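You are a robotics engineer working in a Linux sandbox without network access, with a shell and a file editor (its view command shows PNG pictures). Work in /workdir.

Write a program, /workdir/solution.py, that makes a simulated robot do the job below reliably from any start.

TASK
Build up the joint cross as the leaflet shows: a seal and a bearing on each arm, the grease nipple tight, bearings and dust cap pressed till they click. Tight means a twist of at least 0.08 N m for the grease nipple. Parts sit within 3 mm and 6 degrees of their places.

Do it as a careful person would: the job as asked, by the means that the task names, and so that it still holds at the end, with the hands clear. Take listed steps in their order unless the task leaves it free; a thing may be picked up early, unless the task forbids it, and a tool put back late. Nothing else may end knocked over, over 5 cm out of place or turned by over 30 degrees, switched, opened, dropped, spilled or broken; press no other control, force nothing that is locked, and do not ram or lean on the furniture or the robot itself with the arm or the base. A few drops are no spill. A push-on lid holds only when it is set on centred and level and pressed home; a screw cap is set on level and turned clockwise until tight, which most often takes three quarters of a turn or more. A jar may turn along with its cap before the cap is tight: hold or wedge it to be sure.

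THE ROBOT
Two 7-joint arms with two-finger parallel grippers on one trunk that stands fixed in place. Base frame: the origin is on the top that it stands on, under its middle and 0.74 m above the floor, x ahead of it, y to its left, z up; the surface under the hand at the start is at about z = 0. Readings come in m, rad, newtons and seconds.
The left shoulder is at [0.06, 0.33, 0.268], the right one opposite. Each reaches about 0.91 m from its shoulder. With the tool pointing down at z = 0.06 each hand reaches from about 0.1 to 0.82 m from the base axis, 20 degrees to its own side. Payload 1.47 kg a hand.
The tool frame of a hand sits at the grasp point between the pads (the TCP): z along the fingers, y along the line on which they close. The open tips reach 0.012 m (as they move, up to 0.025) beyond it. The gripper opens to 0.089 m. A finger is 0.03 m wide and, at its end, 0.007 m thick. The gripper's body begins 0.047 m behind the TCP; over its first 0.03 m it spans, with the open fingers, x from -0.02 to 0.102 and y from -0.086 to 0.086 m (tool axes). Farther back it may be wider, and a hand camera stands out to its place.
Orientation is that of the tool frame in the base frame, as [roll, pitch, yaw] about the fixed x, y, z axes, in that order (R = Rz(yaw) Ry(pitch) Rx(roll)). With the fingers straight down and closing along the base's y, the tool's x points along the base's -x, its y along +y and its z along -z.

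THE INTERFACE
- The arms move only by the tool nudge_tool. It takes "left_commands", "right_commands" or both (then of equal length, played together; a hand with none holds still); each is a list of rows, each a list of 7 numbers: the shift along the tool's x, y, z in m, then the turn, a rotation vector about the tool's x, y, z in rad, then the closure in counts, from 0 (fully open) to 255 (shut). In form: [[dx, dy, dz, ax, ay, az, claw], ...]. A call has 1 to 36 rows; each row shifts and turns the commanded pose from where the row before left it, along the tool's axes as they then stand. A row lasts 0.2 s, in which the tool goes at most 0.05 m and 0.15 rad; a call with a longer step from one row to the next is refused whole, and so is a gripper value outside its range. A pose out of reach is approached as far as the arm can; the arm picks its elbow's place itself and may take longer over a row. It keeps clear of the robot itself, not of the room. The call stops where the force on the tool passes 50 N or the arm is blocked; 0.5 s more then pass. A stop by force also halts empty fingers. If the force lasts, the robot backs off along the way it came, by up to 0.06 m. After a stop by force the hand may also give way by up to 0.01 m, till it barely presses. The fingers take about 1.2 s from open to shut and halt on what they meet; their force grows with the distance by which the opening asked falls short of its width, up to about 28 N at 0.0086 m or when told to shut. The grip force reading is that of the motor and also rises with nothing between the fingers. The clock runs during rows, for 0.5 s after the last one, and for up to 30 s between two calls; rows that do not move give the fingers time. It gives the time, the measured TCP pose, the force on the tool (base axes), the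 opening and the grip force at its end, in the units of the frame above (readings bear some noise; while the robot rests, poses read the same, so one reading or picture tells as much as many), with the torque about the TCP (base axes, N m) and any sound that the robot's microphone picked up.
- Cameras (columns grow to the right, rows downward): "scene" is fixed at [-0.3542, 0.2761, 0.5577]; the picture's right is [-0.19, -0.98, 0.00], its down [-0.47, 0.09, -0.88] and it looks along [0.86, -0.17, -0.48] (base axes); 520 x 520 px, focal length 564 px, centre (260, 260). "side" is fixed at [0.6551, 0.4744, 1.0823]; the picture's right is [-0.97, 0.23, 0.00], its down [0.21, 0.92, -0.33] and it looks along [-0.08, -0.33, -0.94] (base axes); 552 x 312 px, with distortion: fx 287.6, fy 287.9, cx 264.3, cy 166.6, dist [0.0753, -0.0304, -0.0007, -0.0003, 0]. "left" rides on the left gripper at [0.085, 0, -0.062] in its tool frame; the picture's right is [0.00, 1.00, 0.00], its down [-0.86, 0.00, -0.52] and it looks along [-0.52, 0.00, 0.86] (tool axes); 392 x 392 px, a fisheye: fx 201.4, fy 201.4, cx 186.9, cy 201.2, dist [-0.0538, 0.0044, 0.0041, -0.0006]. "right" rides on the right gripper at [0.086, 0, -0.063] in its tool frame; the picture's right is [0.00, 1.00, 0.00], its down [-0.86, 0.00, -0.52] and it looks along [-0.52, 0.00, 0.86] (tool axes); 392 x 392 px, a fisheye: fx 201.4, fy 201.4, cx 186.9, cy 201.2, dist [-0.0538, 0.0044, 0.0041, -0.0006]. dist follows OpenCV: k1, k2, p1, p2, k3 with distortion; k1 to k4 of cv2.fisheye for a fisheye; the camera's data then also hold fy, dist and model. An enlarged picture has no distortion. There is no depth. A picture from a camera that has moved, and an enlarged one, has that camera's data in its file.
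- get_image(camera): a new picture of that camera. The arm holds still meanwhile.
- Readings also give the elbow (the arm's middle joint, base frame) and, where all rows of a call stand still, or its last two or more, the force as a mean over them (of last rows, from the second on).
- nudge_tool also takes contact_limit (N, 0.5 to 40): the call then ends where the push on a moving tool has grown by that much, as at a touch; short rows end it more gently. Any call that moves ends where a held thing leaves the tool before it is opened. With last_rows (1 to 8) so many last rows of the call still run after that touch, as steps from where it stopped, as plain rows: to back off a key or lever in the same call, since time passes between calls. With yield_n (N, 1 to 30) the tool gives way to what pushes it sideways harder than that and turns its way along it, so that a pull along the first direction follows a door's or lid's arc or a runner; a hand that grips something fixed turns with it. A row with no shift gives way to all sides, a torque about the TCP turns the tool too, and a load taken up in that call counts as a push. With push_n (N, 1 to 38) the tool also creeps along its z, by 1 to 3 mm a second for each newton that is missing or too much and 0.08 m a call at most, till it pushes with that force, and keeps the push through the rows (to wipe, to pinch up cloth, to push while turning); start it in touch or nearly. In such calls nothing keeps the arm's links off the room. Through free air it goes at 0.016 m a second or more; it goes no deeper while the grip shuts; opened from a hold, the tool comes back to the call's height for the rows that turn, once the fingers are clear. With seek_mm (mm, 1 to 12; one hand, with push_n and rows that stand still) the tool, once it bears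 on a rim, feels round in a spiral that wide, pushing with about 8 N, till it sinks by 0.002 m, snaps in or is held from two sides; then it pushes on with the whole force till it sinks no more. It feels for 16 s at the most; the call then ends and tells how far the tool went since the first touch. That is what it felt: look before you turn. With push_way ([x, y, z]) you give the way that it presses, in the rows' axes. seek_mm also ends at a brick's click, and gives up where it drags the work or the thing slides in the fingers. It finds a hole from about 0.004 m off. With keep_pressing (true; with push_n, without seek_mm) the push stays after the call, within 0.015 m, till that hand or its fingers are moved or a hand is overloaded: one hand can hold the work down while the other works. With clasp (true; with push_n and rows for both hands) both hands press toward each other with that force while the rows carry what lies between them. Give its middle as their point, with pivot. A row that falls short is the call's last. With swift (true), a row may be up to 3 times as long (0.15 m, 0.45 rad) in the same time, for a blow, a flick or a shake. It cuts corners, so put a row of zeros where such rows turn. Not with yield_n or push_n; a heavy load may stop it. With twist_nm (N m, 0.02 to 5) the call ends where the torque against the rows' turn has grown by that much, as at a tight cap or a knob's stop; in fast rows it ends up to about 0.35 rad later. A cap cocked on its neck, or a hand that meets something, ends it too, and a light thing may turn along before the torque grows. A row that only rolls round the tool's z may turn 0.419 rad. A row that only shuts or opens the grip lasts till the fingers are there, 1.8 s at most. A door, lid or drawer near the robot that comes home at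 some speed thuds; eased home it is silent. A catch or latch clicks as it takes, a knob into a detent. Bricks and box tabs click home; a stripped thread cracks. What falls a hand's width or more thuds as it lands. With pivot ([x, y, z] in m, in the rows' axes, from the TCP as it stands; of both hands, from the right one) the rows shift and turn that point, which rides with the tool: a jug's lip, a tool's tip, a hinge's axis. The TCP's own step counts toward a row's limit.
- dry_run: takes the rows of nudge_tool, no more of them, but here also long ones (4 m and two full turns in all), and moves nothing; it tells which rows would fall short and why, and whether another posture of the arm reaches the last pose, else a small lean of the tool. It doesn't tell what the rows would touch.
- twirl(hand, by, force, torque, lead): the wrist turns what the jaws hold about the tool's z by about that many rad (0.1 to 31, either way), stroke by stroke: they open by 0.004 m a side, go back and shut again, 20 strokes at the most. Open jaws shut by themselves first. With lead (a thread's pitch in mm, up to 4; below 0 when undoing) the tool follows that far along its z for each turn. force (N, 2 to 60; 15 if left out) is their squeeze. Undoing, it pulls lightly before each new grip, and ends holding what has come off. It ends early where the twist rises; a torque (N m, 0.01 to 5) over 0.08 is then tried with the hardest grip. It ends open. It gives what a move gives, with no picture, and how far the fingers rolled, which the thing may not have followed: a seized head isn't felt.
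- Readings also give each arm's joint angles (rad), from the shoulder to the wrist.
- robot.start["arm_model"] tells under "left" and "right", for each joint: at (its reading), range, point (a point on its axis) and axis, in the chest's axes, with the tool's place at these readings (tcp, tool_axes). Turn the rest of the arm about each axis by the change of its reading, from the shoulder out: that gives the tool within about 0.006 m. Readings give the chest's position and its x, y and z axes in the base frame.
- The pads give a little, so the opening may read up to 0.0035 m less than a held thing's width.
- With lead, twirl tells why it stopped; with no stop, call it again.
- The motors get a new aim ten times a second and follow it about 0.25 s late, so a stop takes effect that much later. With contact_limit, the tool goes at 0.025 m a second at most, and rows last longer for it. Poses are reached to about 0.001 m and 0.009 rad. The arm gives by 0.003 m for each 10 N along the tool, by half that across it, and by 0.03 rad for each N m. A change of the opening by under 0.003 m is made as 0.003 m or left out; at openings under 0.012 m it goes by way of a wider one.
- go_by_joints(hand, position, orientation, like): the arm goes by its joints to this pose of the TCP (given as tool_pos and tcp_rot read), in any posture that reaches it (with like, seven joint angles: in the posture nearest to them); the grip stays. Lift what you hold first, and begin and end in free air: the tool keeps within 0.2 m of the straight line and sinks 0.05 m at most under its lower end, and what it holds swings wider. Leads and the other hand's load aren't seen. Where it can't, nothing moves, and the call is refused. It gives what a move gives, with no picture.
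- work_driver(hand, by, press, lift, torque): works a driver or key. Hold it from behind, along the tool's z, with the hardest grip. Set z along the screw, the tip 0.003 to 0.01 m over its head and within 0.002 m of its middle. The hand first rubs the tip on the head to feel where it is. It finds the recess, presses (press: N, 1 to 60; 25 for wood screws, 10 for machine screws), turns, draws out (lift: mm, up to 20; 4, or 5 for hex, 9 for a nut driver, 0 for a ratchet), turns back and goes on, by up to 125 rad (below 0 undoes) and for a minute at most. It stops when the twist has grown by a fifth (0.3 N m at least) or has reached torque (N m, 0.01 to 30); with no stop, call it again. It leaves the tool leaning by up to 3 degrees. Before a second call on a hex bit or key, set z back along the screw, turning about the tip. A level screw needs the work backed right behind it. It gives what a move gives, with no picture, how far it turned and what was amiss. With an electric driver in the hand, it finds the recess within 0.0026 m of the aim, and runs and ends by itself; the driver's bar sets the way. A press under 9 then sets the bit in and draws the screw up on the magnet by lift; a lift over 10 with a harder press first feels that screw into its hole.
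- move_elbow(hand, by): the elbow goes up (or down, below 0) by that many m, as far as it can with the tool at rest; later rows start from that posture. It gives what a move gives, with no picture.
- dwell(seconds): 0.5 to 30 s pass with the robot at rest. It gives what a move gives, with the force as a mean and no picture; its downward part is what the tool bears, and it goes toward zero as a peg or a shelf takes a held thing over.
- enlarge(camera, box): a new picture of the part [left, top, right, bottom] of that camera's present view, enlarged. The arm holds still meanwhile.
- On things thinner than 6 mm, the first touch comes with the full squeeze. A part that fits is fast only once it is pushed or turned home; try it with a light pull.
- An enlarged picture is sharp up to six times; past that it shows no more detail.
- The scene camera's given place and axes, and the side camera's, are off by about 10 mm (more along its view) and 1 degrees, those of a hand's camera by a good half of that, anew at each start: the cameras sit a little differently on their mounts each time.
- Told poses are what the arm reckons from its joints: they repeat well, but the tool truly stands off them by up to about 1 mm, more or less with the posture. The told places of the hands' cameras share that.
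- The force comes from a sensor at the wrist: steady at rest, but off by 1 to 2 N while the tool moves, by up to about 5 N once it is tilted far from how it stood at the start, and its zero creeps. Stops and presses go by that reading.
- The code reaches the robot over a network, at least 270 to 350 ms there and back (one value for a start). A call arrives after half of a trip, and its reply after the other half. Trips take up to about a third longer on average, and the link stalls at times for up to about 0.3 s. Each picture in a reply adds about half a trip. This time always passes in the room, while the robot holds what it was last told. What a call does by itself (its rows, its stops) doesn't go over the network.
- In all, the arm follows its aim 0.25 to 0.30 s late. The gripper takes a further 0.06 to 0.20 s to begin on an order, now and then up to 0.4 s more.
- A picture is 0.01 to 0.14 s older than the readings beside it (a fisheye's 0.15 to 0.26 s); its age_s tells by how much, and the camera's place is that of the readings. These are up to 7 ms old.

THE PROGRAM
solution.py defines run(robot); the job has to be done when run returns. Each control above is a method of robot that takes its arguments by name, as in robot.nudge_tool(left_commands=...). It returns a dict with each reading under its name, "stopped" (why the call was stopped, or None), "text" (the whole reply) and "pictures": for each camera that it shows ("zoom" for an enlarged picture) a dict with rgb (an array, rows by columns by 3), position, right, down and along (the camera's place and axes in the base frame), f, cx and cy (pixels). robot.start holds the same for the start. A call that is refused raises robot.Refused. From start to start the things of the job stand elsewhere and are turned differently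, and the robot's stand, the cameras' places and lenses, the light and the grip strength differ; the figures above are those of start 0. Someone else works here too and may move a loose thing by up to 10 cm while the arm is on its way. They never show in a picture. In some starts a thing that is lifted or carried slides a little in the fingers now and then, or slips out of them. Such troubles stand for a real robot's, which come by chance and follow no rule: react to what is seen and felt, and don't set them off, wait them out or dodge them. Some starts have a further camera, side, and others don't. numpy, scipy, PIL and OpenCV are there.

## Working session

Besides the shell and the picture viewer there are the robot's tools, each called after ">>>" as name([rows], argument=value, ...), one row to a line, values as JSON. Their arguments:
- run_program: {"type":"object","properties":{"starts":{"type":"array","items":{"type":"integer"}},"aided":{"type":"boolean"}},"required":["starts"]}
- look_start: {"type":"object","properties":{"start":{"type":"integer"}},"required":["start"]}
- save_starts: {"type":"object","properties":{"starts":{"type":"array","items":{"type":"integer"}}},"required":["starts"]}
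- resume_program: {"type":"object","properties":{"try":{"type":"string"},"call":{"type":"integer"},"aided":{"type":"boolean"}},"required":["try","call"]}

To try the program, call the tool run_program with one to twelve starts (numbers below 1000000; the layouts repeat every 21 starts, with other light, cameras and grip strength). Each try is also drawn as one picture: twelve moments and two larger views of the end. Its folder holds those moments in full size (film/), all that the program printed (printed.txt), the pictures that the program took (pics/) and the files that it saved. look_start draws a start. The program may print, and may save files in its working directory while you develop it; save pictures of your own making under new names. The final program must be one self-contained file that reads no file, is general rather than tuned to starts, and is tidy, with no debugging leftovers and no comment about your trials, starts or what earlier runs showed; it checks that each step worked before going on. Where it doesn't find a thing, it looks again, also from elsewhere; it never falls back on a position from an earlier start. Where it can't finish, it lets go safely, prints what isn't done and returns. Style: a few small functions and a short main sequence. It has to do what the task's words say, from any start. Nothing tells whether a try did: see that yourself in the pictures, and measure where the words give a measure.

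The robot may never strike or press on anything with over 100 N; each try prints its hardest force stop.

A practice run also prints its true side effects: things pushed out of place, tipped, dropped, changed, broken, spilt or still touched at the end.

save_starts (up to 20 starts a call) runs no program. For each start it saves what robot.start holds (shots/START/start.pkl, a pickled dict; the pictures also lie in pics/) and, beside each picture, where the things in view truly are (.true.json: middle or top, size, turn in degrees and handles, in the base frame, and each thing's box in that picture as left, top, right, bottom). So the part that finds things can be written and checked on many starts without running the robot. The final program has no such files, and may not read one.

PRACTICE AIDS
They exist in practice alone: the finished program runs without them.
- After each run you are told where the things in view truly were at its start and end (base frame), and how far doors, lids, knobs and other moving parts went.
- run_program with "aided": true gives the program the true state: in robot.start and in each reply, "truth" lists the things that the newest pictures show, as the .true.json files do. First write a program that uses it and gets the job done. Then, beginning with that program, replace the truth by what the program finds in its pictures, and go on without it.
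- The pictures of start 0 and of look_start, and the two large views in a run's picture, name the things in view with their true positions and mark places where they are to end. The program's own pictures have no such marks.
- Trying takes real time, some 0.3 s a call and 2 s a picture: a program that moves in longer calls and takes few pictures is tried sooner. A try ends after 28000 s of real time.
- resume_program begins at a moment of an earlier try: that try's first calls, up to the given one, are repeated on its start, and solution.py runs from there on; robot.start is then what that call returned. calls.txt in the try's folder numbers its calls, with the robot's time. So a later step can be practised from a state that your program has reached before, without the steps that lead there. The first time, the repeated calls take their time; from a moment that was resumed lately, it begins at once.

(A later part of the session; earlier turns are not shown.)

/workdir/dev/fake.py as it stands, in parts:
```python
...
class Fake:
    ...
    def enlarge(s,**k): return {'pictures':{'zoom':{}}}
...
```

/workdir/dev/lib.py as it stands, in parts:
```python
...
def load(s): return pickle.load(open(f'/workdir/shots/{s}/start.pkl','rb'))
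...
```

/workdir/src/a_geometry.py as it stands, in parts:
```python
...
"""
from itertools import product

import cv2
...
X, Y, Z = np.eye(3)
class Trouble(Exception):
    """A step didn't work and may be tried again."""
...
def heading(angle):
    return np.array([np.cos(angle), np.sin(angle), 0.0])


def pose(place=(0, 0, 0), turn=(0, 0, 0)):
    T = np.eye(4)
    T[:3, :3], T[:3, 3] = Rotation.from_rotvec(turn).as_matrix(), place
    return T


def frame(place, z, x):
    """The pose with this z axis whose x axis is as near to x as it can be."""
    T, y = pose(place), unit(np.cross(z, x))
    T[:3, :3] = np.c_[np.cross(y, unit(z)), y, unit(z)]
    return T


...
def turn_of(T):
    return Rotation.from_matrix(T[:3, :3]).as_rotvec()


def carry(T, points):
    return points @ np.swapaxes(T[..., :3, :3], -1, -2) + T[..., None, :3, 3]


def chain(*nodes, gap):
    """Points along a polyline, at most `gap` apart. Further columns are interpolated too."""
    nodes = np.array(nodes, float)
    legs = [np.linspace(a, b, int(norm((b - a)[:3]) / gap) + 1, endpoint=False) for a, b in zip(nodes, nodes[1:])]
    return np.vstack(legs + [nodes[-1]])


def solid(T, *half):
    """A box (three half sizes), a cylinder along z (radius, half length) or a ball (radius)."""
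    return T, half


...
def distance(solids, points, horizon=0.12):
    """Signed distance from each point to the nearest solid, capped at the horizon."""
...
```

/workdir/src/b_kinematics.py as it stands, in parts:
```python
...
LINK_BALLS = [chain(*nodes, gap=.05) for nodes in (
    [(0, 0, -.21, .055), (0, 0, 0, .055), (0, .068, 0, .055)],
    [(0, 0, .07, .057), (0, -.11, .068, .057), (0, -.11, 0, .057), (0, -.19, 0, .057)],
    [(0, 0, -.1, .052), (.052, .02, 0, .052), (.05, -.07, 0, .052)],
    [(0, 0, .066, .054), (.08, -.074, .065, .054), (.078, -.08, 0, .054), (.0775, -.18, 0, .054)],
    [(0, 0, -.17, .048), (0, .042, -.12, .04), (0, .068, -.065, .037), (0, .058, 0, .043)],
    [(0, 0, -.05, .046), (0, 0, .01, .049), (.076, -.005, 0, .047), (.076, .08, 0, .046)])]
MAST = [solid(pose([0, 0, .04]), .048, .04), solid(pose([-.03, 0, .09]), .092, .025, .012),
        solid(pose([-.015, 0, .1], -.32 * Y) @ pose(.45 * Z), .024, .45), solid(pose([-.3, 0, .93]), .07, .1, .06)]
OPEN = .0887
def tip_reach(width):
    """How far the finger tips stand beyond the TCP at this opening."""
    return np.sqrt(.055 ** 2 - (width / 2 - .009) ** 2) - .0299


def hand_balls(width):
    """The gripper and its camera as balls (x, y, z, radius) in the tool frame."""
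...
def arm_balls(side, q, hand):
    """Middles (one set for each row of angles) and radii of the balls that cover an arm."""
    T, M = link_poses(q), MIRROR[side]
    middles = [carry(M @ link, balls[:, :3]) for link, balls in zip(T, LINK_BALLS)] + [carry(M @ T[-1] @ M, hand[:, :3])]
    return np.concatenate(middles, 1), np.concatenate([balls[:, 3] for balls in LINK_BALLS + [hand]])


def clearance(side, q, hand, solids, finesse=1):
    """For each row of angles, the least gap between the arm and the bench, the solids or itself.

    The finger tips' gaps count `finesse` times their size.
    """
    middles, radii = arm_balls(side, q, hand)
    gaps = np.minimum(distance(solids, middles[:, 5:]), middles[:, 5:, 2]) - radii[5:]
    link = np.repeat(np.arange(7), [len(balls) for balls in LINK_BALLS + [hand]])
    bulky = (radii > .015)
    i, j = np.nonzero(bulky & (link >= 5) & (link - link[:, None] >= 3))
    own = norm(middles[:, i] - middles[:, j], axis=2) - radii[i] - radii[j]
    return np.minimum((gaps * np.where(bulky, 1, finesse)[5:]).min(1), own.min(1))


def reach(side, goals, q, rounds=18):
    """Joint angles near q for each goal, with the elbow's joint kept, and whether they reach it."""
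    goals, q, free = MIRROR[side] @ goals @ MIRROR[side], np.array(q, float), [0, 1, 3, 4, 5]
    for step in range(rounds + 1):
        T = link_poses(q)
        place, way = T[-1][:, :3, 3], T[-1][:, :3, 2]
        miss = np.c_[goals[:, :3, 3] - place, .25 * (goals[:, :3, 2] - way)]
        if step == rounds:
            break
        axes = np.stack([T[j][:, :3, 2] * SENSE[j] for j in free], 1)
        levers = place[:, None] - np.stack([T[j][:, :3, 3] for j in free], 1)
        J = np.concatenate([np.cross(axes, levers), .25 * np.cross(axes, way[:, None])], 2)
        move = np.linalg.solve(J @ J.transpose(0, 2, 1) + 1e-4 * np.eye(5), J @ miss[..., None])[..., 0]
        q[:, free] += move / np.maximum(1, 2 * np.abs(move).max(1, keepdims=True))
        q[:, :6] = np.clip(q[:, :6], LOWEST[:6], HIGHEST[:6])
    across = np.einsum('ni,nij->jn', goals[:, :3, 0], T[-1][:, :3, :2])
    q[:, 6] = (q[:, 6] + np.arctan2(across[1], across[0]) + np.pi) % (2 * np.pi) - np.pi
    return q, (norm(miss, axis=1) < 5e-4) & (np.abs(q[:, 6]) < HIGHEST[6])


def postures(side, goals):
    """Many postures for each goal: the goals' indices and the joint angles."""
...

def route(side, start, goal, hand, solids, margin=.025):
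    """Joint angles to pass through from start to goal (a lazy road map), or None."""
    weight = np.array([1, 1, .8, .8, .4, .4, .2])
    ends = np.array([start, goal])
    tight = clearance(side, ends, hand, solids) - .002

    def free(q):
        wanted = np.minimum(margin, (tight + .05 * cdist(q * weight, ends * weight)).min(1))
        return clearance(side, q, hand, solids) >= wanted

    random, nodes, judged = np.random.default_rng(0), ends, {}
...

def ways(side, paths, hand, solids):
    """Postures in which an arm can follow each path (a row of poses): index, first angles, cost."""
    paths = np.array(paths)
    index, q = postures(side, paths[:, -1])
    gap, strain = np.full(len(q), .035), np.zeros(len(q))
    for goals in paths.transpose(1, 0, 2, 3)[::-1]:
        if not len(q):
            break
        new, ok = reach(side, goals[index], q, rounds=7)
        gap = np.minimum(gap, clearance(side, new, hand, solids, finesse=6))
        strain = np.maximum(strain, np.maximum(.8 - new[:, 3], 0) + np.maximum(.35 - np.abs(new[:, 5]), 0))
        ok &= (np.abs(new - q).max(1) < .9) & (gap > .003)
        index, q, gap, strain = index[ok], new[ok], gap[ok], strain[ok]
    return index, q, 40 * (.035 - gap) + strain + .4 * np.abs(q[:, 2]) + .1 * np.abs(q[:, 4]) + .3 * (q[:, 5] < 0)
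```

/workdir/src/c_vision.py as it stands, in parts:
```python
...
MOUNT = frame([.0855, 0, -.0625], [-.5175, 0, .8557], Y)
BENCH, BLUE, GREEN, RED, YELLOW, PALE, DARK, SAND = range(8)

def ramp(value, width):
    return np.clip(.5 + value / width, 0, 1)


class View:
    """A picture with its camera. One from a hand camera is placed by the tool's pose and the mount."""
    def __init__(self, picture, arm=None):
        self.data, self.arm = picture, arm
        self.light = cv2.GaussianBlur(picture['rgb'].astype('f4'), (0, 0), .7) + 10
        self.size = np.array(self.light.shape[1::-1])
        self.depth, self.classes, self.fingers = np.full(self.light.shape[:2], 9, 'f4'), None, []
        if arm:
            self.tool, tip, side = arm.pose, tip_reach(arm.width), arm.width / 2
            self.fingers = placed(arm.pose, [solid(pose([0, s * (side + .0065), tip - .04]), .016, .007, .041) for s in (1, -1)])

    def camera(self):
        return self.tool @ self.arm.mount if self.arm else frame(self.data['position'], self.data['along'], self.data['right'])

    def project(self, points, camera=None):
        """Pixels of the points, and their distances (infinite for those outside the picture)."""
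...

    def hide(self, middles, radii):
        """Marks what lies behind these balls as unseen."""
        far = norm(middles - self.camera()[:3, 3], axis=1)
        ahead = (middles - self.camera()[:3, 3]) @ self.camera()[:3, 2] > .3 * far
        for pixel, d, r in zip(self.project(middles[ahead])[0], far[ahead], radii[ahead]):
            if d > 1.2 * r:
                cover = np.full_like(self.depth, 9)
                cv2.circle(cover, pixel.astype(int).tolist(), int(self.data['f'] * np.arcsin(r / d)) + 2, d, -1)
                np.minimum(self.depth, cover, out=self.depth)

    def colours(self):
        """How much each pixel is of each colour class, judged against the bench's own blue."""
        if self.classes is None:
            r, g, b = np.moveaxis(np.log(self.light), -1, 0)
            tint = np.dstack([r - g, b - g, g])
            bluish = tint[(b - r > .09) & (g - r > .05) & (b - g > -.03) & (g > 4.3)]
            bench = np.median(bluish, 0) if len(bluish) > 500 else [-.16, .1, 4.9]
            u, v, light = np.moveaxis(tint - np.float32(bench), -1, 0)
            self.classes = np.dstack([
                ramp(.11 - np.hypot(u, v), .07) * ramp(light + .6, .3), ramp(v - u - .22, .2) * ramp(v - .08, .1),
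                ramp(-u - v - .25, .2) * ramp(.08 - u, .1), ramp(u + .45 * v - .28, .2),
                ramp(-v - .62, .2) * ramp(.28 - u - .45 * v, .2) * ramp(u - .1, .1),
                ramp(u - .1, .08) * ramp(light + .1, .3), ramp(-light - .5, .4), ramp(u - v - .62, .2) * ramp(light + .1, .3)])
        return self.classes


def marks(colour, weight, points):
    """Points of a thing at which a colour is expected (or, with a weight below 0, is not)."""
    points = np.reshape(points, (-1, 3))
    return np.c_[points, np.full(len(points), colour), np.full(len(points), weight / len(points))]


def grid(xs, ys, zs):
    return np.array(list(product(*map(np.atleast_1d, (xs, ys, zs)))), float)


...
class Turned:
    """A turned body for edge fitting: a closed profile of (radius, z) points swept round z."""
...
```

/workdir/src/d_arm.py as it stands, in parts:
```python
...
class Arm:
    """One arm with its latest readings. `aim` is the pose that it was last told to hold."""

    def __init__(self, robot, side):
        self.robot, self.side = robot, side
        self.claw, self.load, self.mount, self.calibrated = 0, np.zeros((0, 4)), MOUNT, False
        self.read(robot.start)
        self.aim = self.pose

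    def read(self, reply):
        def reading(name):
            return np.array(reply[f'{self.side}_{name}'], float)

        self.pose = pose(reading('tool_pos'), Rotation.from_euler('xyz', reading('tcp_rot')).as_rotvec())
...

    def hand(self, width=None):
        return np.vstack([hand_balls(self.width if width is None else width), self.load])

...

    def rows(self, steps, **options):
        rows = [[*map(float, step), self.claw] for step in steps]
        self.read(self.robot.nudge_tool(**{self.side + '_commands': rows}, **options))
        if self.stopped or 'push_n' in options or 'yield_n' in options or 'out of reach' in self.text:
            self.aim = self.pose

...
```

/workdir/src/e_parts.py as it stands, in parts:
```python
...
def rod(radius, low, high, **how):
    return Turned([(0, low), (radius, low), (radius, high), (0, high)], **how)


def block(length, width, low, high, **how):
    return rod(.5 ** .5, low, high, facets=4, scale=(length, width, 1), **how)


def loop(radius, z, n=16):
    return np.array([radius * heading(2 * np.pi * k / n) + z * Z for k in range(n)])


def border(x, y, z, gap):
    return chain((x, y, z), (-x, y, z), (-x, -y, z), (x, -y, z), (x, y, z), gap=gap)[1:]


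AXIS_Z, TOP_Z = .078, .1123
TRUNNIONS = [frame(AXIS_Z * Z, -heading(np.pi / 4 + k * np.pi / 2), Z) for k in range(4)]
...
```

```bash
cd /workdir
python - <<'E'
s=open('src/b_kinematics.py').read()
a=s.index('def clearance('); b=s.index('def reach(')
s=s[:a]+'''def clearance(side, q, hand, solids):
    """For each row of angles, the least gaps round the arm, the hand's body, and the fingers with their load."""
    middles, radii = arm_balls(side, q, hand)
    link = np.repeat(np.arange(7), [len(balls) for balls in LINK_BALLS + [hand]])
    bulky = (radii > .017) & (np.arange(len(radii)) >= 5)
    gaps = np.minimum(distance(solids, middles, .1), middles[..., 2]) - radii
    i, j = np.nonzero(bulky & (link >= 5) & (link - link[:, None] >= 3) & (radii[:, None] > .017))
    own = norm(middles[:, i] - middles[:, j], axis=2) - radii[i] - radii[j]
    return np.c_[np.minimum(gaps[:, bulky & (link < 6)].min(1), own.min(1)), gaps[:, bulky & (link == 6)].min(1), gaps[:, radii <= .017].min(1)]


'''+s[b:]
s=s.replace('''        wanted = np.minimum(margin, (tight + .05 * cdist(q * weight, ends * weight)).min(1))
        return clearance(side, q, hand, solids) >= wanted
''','''        wanted = np.minimum(margin, (tight + .05 * cdist(q * weight, ends * weight)[..., None]).min(1))
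        return (clearance(side, q, hand, solids) >= wanted).all(1)
''').replace("def route(side, start, goal, hand, solids, margin=.025):","def route(side, start, goal, hand, solids, margin=.03):")
a=s.index('def ways(')
s=s[:a]+'''def ways(side, paths, hand, solids):
    """Postures in which an arm can follow each path (a row of poses): index, first angles, cost."""
    paths, least, ample = np.array(paths), np.array([.01, .003, .0004]), np.array([.04, .015, .004])
    middles = carry(paths, hand[:, :3])
    index = np.nonzero((np.minimum(distance(solids, middles, .05), middles[..., 2]) > hand[:, 3]).all((1, 2)))[0]
    if not len(index):
        return index, np.zeros((0, 7)), np.zeros(0)
    which, q = postures(side, paths[index, -1])
    index, gaps, strain = index[which], np.tile(ample, (len(q), 1)), np.zeros(len(q))
    for goals in paths.transpose(1, 0, 2, 3)[::-1]:
        if len(q):
            new, ok = reach(side, goals[index], q, rounds=7)
            gaps = np.minimum(gaps, clearance(side, new, hand, solids))
            strain = np.maximum(strain, np.maximum(.8 - new[:, 3], 0) + np.maximum(.35 - np.abs(new[:, 5]), 0))
            ok &= (np.abs(new - q).max(1) < .9) & (gaps > least).all(1)
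            index, q, gaps, strain = index[ok], new[ok], gaps[ok], strain[ok]
    return index, q, (1 - gaps / ample) @ [2, .8, .8] + strain + .4 * np.abs(q[:, 2]) + .1 * np.abs(q[:, 4]) + .3 * (q[:, 5] < 0)
'''
s=s.replace('''MAST = [solid(pose([0, 0, .04]), .048, .04), solid(pose([-.03, 0, .09]), .092, .025, .012),
        solid(pose([-.015, 0, .1], -.32 * Y) @ pose(.45 * Z), .024, .45), solid(pose([-.3, 0, .93]), .07, .1, .06)]''',
'''MAST = [solid(pose([0, 0, .04]), .05, .042), solid(pose([-.03, 0, .09]), .097, .03, .017),
        solid(pose([-.015, 0, .1], -.32 * Y) @ pose(.45 * Z), .032, .45), solid(pose([-.3, 0, .93]), .08, .11, .07)]''')
open('src/b_kinematics.py','w').write(s)

s=open('src/c_vision.py').read()
s=s.replace("BENCH, BLUE, GREEN, RED, YELLOW, PALE, DARK, SAND = range(8)","BENCH, BLUE, GREEN, RED, YELLOW, PALE, DARK = range(7)")
s=s.replace(", ramp(-light - .5, .4), ramp(u - v - .62, .2) * ramp(light + .1, .3)])",", ramp(-light - .5, .4)])")
s=s.replace('''.016, .007, .041) for s in (1, -1)])
''','''.016, .007, .041) for s in (1, -1)])
            if picture.get('model') == 'fisheye':
                self.depth[int(.82 * self.size[1]):] = 0
''')
s=s.replace('''    def hide(self, middles, radii):
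        """Marks what lies behind these balls as unseen."""
        far''','''    def hide(self, balls):
        """Marks what lies behind these balls (x, y, z, radius) as unseen."""
        middles, radii = balls[:, :3], balls[:, 3]
        far''')
open('src/c_vision.py','w').write(s)

s=open('src/a_geometry.py').read()
s=s.replace("from itertools import product\n","from collections import namedtuple\nfrom itertools import product\n")
s=s.replace('''def chain(''','''def gap_between(A, B):
    """How far apart two poses are, with 0.1 rad counted as 0.01 m."""
    return norm(A[:3, 3] - B[:3, 3]) + .1 * norm(turn_of(inv(A) @ B))


def spins(T, step):
    return [T @ pose(turn=angle * Z) for angle in np.radians(np.arange(0, 360, step))]


def moved(T, balls):
    return np.c_[carry(T, balls[:, :3]), balls[:, 3]]


def chain(''',1)
open('src/a_geometry.py','w').write(s)

s=open('src/d_arm.py').read()
s=s.replace('''        self.claw, self.load, self.mount, self.calibrated = 0, np.zeros((0, 4)), MOUNT, False
''','''        self.claw, self.mount, self.lens = 0, MOUNT, robot.start['pictures'][side]
        self.cross = self.parking = self.part = self.held = self.hold = None
''').replace('''    """One arm with its latest readings. `aim` is the pose that it was last told to hold."""''',
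'''    """One arm with its latest readings.

    `aim` is the pose that it was last told to keep, and `cross` the cross as this arm measured it.
    It may have a `part` in a `hold`, at the pose `held` in the tool frame.
    """''')
a=s.index('    def hand('); b=s.index('    def rows(')
s=s[:a]+'''    def hand(self):
        return np.vstack([hand_balls(self.width)] + ([moved(self.held, self.part.kind.balls)] if self.part else []))

    def balls(self, q=None):
        middles, radii = arm_balls(self.side, self.q if q is None else q, self.hand())
        return np.c_[middles[0], radii][radii > .0065]

    def close_up(self, place, radius):
        """An enlarged picture of the ball of this radius round a place."""
        wide = View(self.lens, self)
        pixel, far = wide.project(place)
        if not np.isfinite(far):
            raise Trouble('the place to be looked at is out of view')
        half = max(self.lens['f'] * radius / far, wide.size[0] / 12)
        box = np.clip(np.r_[pixel - half, pixel + half], 0, wide.size[0]).round().astype(int).tolist()
        return View(self.robot.enlarge(camera=self.side, box=box)['pictures']['zoom'], self)

'''+s[b:]
open('src/d_arm.py','w').write(s)

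s=open('src/e_parts.py').read()
a=s.index('AXIS_Z, TOP_Z')
s=s[:a]+'''def holds(down, closing, width, *ways_in):
    """Tool poses on a part, with the camera either way round.

    A way in gives the lean from `down`, and how far down and aside the pads' lower corner then is.
    """
    square, poses = frame(0, down, np.cross(closing, down)), []
    for lean, depth, aside in ways_in:
        T = square @ pose([aside, 0, depth], lean * Y) @ pose([-.015 if lean < 0 else .015, 0, -tip_reach(width)])
        poses += spins(T, 180)
    return poses


def either_way(*ways_in):
    return [(sign * lean, depth, sign * aside) for lean, depth, aside in ways_in for sign in ((1, -1) if lean else (1,))]


# A hold: tool poses on the part, the degrees between like ones round its axis, the openings on the way
# in, as asked, on the part and to let go, and whether the part can be fitted from it or only moved.
Hold = namedtuple('Hold', 'tools step opening squeeze width release fitting')
# A kind of thing: colour marks, ways to rest on the bench, edges, bulk as solids and as balls, holds.
Kind = namedtuple('Kind', 'name marks rests model solids balls holds', defaults=(None, ()))

AXIS_Z, TOP_Z = .078, .1123
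TRUNNIONS = [frame(AXIS_Z * Z, -heading(np.pi / 4 + k * np.pi / 2), Z) for k in range(4)]
BOARD = pose([0, -.098, 0], 1.04 * X) @ pose(.15 * Y)
SLOTS = {name: [frame([x, y, z], -Y, Z) for x in (-.05, .05)] for name, y, z in (('seal', -.04, .037), ('bearing', .035, .0378))}
PEG = frame([.024, 0, .0335], -Z, X)
SEATS = {'seal': [T @ pose(-.051 * Z) for T in TRUNNIONS], 'bearing': [T @ pose(-.0714 * Z) for T in TRUNNIONS],
         'grease nipple': [frame(.1175 * Z, -Z, X)], 'dust cap': [frame(.1312 * Z, -Z, X)]}

BENCH_MARKS = np.vstack([marks(BENCH, weight, border(.7 + out, .42 + out, 0, .1))
                         for out, weight in ((-.1, .3), (-.04, .3), (-.012, .4), (.015, -.4), (.045, -.3), (.1, -.3))])
WALLS = [solid(pose([0, .94, .5]), 1.5, .5, 1.5), solid(pose([-1.21, 0, .5]), .5, 1.5, 1.5)]

LEAFLET = Kind(
    'leaflet', np.vstack([marks(colour, weight, carry(BOARD, points)) for colour, weight, points in (
        (PALE, .5, border(.198, .138, 0, .04)), (PALE, -.3, border(.228, .168, 0, .04)), (BENCH, -.5, border(.15, .09, 0, .05)),
        (DARK, .3, np.vstack([loop(.015, 0, 6) + [.127, -.087, 0], loop(.008, 0, 3) + [-.022, -.065, 0]])),
        (GREEN, .3, np.vstack([grid([-.05, -.025, 0], -.116, 0), grid([-.17, -.15, -.13], .022, 0)])))]),
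    [np.eye(4), pose(.08 * Z, -1.69 * X) @ pose(-.1325 * Z)], [],
    [solid(BOARD, .215, .155, .008), solid(np.eye(4), .215, .1, .006)],
    moved(BOARD, np.c_[grid(np.linspace(-.19, .19, 9), np.linspace(-.13, .13, 7), 0), np.full(63, .032)]))
CROSS = Kind(
    'cross', np.vstack([marks(GREEN, 1, border(.066, .066, .0095, .015)), marks(GREEN, -.7, border(.088, .088, .005, .02)),
                        marks(DARK, .3, loop(.018, .1, 8)), marks(PALE, .15, [carry(T, -.062 * Z[None]) for T in TRUNNIONS])]),
    [np.eye(4)],
    [Turned([(0, -.0754), (.0186, -.0754), (.0207, -.0733), (.0207, -.046), (.0263, -.046), (.0263, -.005), (0, -.005)], at=T)
     for T in TRUNNIONS]
    + [block(.15, .15, 0, .0095), rod(.0052, .105, TOP_Z, facets=20), rod(.025, .01, .05, edges=False),
       Turned([(.041 * np.sin(a), AXIS_Z - .0335 * np.cos(a)) for a in np.linspace(0, np.pi, 12)], edges=False)],
    [solid(np.eye(4), .075, .075, .0105), solid(pose(.02 * Z), .032, .03), solid(pose(AXIS_Z * Z), .0343), solid(pose(AXIS_Z * Z), .034, .022)]
    + [solid(T, radius, half) for T in TRUNNIONS[:2] for radius, half in ((.0207, .0754), (.0263, .046))],
    np.array([[0, 0, AXIS_Z, .042]] + [[*carry(T, -.06 * Z[None])[0], .034] for T in TRUNNIONS]))
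CRADLE = Kind(
    'cradle', np.vstack([marks(RED, .5, [carry(T, loop(.0255, 0, 12)) for T in SLOTS['seal']]),
                         marks(RED, -.3, [carry(T, loop(.0255, 0, 6)) for T in SLOTS['bearing']]),
                         marks(PALE, .8, border(.089, .059, .008, .02)), marks(PALE, -.6, border(.105, .075, .002, .02))]),
    [np.eye(4)], [block(.19, .13, 0, .008)],
    [solid(np.eye(4), .095, .065, .008)] + [solid(pose([*T[:2, 3], 0]), .026, .018, .015) for T in SLOTS['seal'] + SLOTS['bearing']],
    np.c_[grid([-.06, 0, .06], [-.03, .03], 0), np.full(6, .048)])
HOLDER = Kind(
    'holder', np.vstack([marks(BLUE, 1, border(.038, .014, .026, .012)), marks(BLUE, -.3, border(.06, .035, .013, .02)),
                         marks(BENCH, .15, border(.06, .035, .013, .02)), marks(YELLOW, .3, carry(PEG, loop(.003, -.004, 4)))]),
    [np.eye(4)], [block(.09, .04, 0, .026)], [solid(np.eye(4), .045, .02, .026)], np.zeros((0, 4)))
SEAL = Kind(
    'seal', np.vstack([marks(RED, 1.1, loop(.0255, 0)), marks(RED, -.4, loop(.036, 0)), marks(RED, -.3, loop(.012, 0, 6))]),
    [frame(.029 * Z, X, Z), frame(.005 * Z, Z, X)], [Turned([(.0224, -.005), (.0283, -.005), (.0283, .005), (.0224, .005)])],
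    [solid(np.eye(4), .0285, .005)], np.c_[loop(.024, 0), np.full(16, .007)],
    [Hold(holds(-X, Z, .01, (0, -.0221, -.015)), 15, .03, 0, .01, .0177, True),
     Hold(holds(Z, Y, .053, (.78, .0036, 0)) + holds(-Z, Y, .053, (.78, .0036, 0)), 15, .072, .052, .052, .068, False)])
BEARING = Kind(
    'bearing', np.vstack([marks(BENCH, -1, np.vstack([loop(.026, .01), loop(.026, -.01)])), marks(PALE, .5, loop(.027, 0)),
                          marks(BENCH, .5, np.vstack([loop(.04, .02), loop(.04, -.02)])), marks(RED, -.5, loop(.026, 0, 8))]),
    [frame(.0298 * Z, X, Z), frame(.0133 * Z, Z, X)],
    [Turned([(0, -.0133), (.0298, -.0133), (.0298, -.003), (.0298, .0133), (.0251, .0133), (0, .0133)])],
    [solid(np.eye(4), .03, .0135)], np.c_[np.vstack([loop(.018, 0, 10), [0, 0, 0]]), np.full(11, .016)],
    [Hold(holds(-X, Y, .06, *either_way((0, .007, -.015), (.4, .012, -.008), (.8, .012, 0), (1.15, .014, .003))), 15, .076, 0, .06, .072, True),
     Hold(holds(-X, Z, .027, (0, -.005, -.015)), 15, .047, 0, .0267, .045, False)])
NIPPLE = Kind(
    'grease nipple', np.vstack([marks(YELLOW, .7, grid(0, 0, np.linspace(-.008, .01, 5))), marks(BENCH, -.5, grid(0, 0, np.linspace(-.011, .011, 6))),
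                                marks(YELLOW, -.5, grid(0, [-.016, .016], [-.012, 0, .012])), marks(BENCH, .4, grid(0, [-.015, .015], [-.012, 0, .012]))]),
    [frame(.0085 * Z, X, Z)],
    [rod(.0098, -.0051, .0051, facets=6), Turned([(0, .002), (.00475, .002), (.00475, .0123), (.0037, .0133), (0, .0133)], 24),
     Turned([(0, -.0156), (.0018, -.0156), (.0033, -.0138), (.0031, -.012), (.0021, -.0102), (.0024, -.0085), (.004, -.006), (0, -.004)],
            24, smooth=True)],
    [solid(np.eye(4), .0098, .0051), solid(pose(-.001 * Z), .0048, .0145)], np.array([[0, 0, z, .011] for z in (-.006, .004)]),
    [Hold(holds(-X, Y, .0197, (.1, .0068, -.0258))[1:], 60, .03, 0, .0197, .03, True),
     Hold(holds(-X, Y, .0197, *either_way((0, .0065, -.015), (.35, .0068, -.009), (.7, .0068, -.002))), 60, .03, 0, .0197, .03, False),
     Hold(holds(-X, Z, .0293, (0, .006, -.007), (0, .006, -.023), *either_way((0, .006, -.015), (.25, .0068, -.008), (.6, .0068, -.003))),
          60, .04, 0, .0293, .04, False)])
CAP = Kind(
    'dust cap', np.vstack([marks(YELLOW, 1, loop(.003, 0, 6)), marks(YELLOW, -.7, loop(.016, 0, 8))]),
    [frame(.0075 * Z, -Z, X), frame(.007 * Z, X, Z)], [Turned([(0, -.0075), (.0055, -.0075), (.007, -.0055), (.007, .0075), (0, .0075)], 24)],
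    [solid(np.eye(4), .007, .0075)], np.array([[0, 0, 0, .011]]),
    [Hold(holds(Z, Y, .0136, (0, .0045, -.015), (.4, .0055, -.007), (.75, .0055, -.001), (1.05, .0055, .001)), 15, .03, 0, .0136, .026, True),
     Hold(holds(-X, Y, .0136, (.78, .0055, 0)), 15, .03, 0, .0136, .026, False)])
'''
open('src/e_parts.py','w').write(s)
E
cd dev; python - <<'E'
from lib import *
for T in NIPPLE.holds[0].tools+CAP.holds[0].tools[4:6]+BEARING.holds[0].tools[:1]+SEAL.holds[0].tools[:1]+CAP.holds[1].tools[:1]: print(T[:3].round(4).tolist())
E
cat e7.py | head -40; grep -n "def run" -A45 e4.py | head -80
```

```text
[[-0.0998, -0.0, -0.995, 0.0197], [0.0, -1.0, 0.0, 0.0], [-0.995, -0.0, 0.0998, -0.0134]]
[[0.7317, 0.0, 0.6816, -0.0071], [0.0, 1.0, 0.0, 0.0], [-0.6816, 0.0, 0.7317, -0.0231]]
[[-0.7317, -0.0, 0.6816, -0.0071], [0.0, -1.0, 0.0, 0.0], [0.6816, 0.0, 0.7317, -0.0231]]
[[0.0, 0.0, -1.0, 0.0139], [0.0, 1.0, 0.0, 0.0], [1.0, 0.0, 0.0, 0.0]]
[[0.0, 0.0, -1.0, 0.0471], [-1.0, 0.0, 0.0, 0.0], [0.0, 1.0, 0.0, 0.0]]
[[0.7033, 0.0, -0.7109, 0.0229], [0.0, 1.0, 0.0, 0.0], [0.7109, 0.0, 0.7033, -0.007]]
def run(robot):
    L,R=Arm(robot,'left'),Arm(robot,'right'); W=room0(R)+[solid(pose([.14,.049,.02],-.087*Z),.045,.02,.02)]
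    n=heading(np.radians(169)); N=frame([.2694,.2015,.0086],n,Z); lean=.1
    g=frame((0,0,0),-Z*np.cos(lean)+n*np.sin(lean),-n); tip=tip_reach(.018)
    g=shifted(g,N[:3,3]+n*.004-carry(g,np.array([[-.015,0,tip-.004]]))[0]); g=shifted(g,Z*(.001-carry(g,np.array([[.015,0,tip]]))[0,2]))
    L.grip(.03); p=go(L,[[shifted(g,.06*Z),g]],W); VERB[0]=1
    L.settle(p[0]); L.slide(g,step=.01,rest=2); zoom(L,N[:3,3],.03); L.grip(0); held=inv(L.pose)@N; L.slide(p[0],rest=2)
    v=zoom(L,(L.pose@held)[:3,3],.03,'held'); tr(L,'nipple')
    if v:
        best=max((fit(NIPPLE,L.pose@held@pose(turn=r*Z),[v],[.001,.001,.001,.05,.05,.1]) for r in (0,.52)),key=lambda r:r[2]); print('held',held[:3,3],(inv(L.pose)@best[0])[:3,3],turn_of(inv(L.pose@held)@best[0]),best[2]); held=inv(L.pose)@best[0]
    G=[frame(C*[1,1,0]+Z*(.113+.0133),-Z,heading(a))@inv(held) for a in np.arange(0,6.28,.131)]
    p=go(L,[[shifted(g,.04*Z),shifted(g,-.005*Z)] for g in G],W); g=shifted(p[0],-.04*Z); print(g)
    L.settle(shifted(g,.004*Z)); zoom(L,C+.04*Z,.035,'over'); zoomfix(robot,C+.04*Z,.05)
    for d in (0,-.002,-.004,-.006,-.008):
        ok=L.slide(shifted(g,d*Z),step=.002,rest=2,contact_limit=6); print('   depth',(g[2,3]-L.pose[2,3]).round(4))
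        if not ok or L.force[2]>5: break
    zoom(L,C+.04*Z,.035,'in'); zoomfix(robot,C+.04*Z,.05); tr(L,'nipple')
    L.grip(.03); L.rest(); zoom(L,C+.04*Z,.035,'free'); L.slide(shifted(L.aim,.05*Z)); zoomfix(robot,C+.04*Z,.05); tr(L,'nipple'); L.rest()
9:def run(robot):
10-    L=H(robot,'left'); K=Kin(robot.start,'left')
11-    S=np.array([0.5303,-0.0519,0.037]); B=np.array([0.554,-0.1231,0.0377]); y=np.radians(108)
12-    goto(L,K,S+[0,0,0.15],down(y)); L.grip(35)
13-    L.move(S+[0,0,0.012],down(y),step=0.02); still(L); hand(robot)
14-    for c in (80,90,100,110):
15-        L.grip(c); still(L); L.say('still'); hand(robot)
16-    L.move(S+[0,0,0.15],down(y),step=0.02); still(L); hand(robot); rel(L,'seal',robot.get_image(camera='left'))
17-    t=np.radians(-45); a=np.array([np.cos(t),np.sin(t),0]); R=down(t+np.pi)
18-    goto(L,K,C+a*0.095+[0,0,0.1],R); L.move(C+a*0.09+[0,0,0.012],R,step=0.02); still(L); L.move(C+a*0.09+[0,0,0.012],R); hand(robot)
19-    for s in (0.078,0.07,0.06,0.054,0.051,0.049,0.047):
20-        L.move(C+a*s+[0,0,0.012],R,step=0.004,contact_limit=15); still(L); L.say('  s',(L.p-C)@a); 
21-        if s in (0.07,0.047): hand(robot); zoomfix(robot,'scene',C+a*0.05,0.07)
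22-    L.grip(35); L.move(L.p+[0,0,0.1],R,step=0.02); rel(L,'seal',robot.get_image(camera='left')); L.zoom(C+a*0.05,0.05)
23-    goto(L,K,B+[0,0,0.15],down(y)); L.move(B+[0,0,0.012],down(y),step=0.02); still(L); hand(robot)
24-    L.grip(255); L.move(B+[0,0,0.15],down(y),step=0.02); still(L); hand(robot); rel(L,'bear',robot.get_image(camera='left'))
25-    goto(L,K,C+a*0.105+[0,0,0.1],R); L.move(C+a*0.1+[0,0,0.012],R,step=0.02); still(L); L.move(C+a*0.1+[0,0,0.012],R); hand(robot)
26-    for s in (0.088,0.084,0.08,0.076,0.072,0.07,0.068,0.066,0.064,0.062):
27-        L.move(C+a*s+[0,0,0.012],R,step=0.004,contact_limit=25); still(L); L.say('  s',(L.p-C)@a); 
28-        if abs(L.F@a)>35: break
29-    hand(robot); zoomfix(robot,'scene',C+a*0.05,0.07)
30-    L.grip(35); L.move(L.p+[0,0,0.1],R,step=0.02); L.zoom(C+a*0.05,0.05)
```

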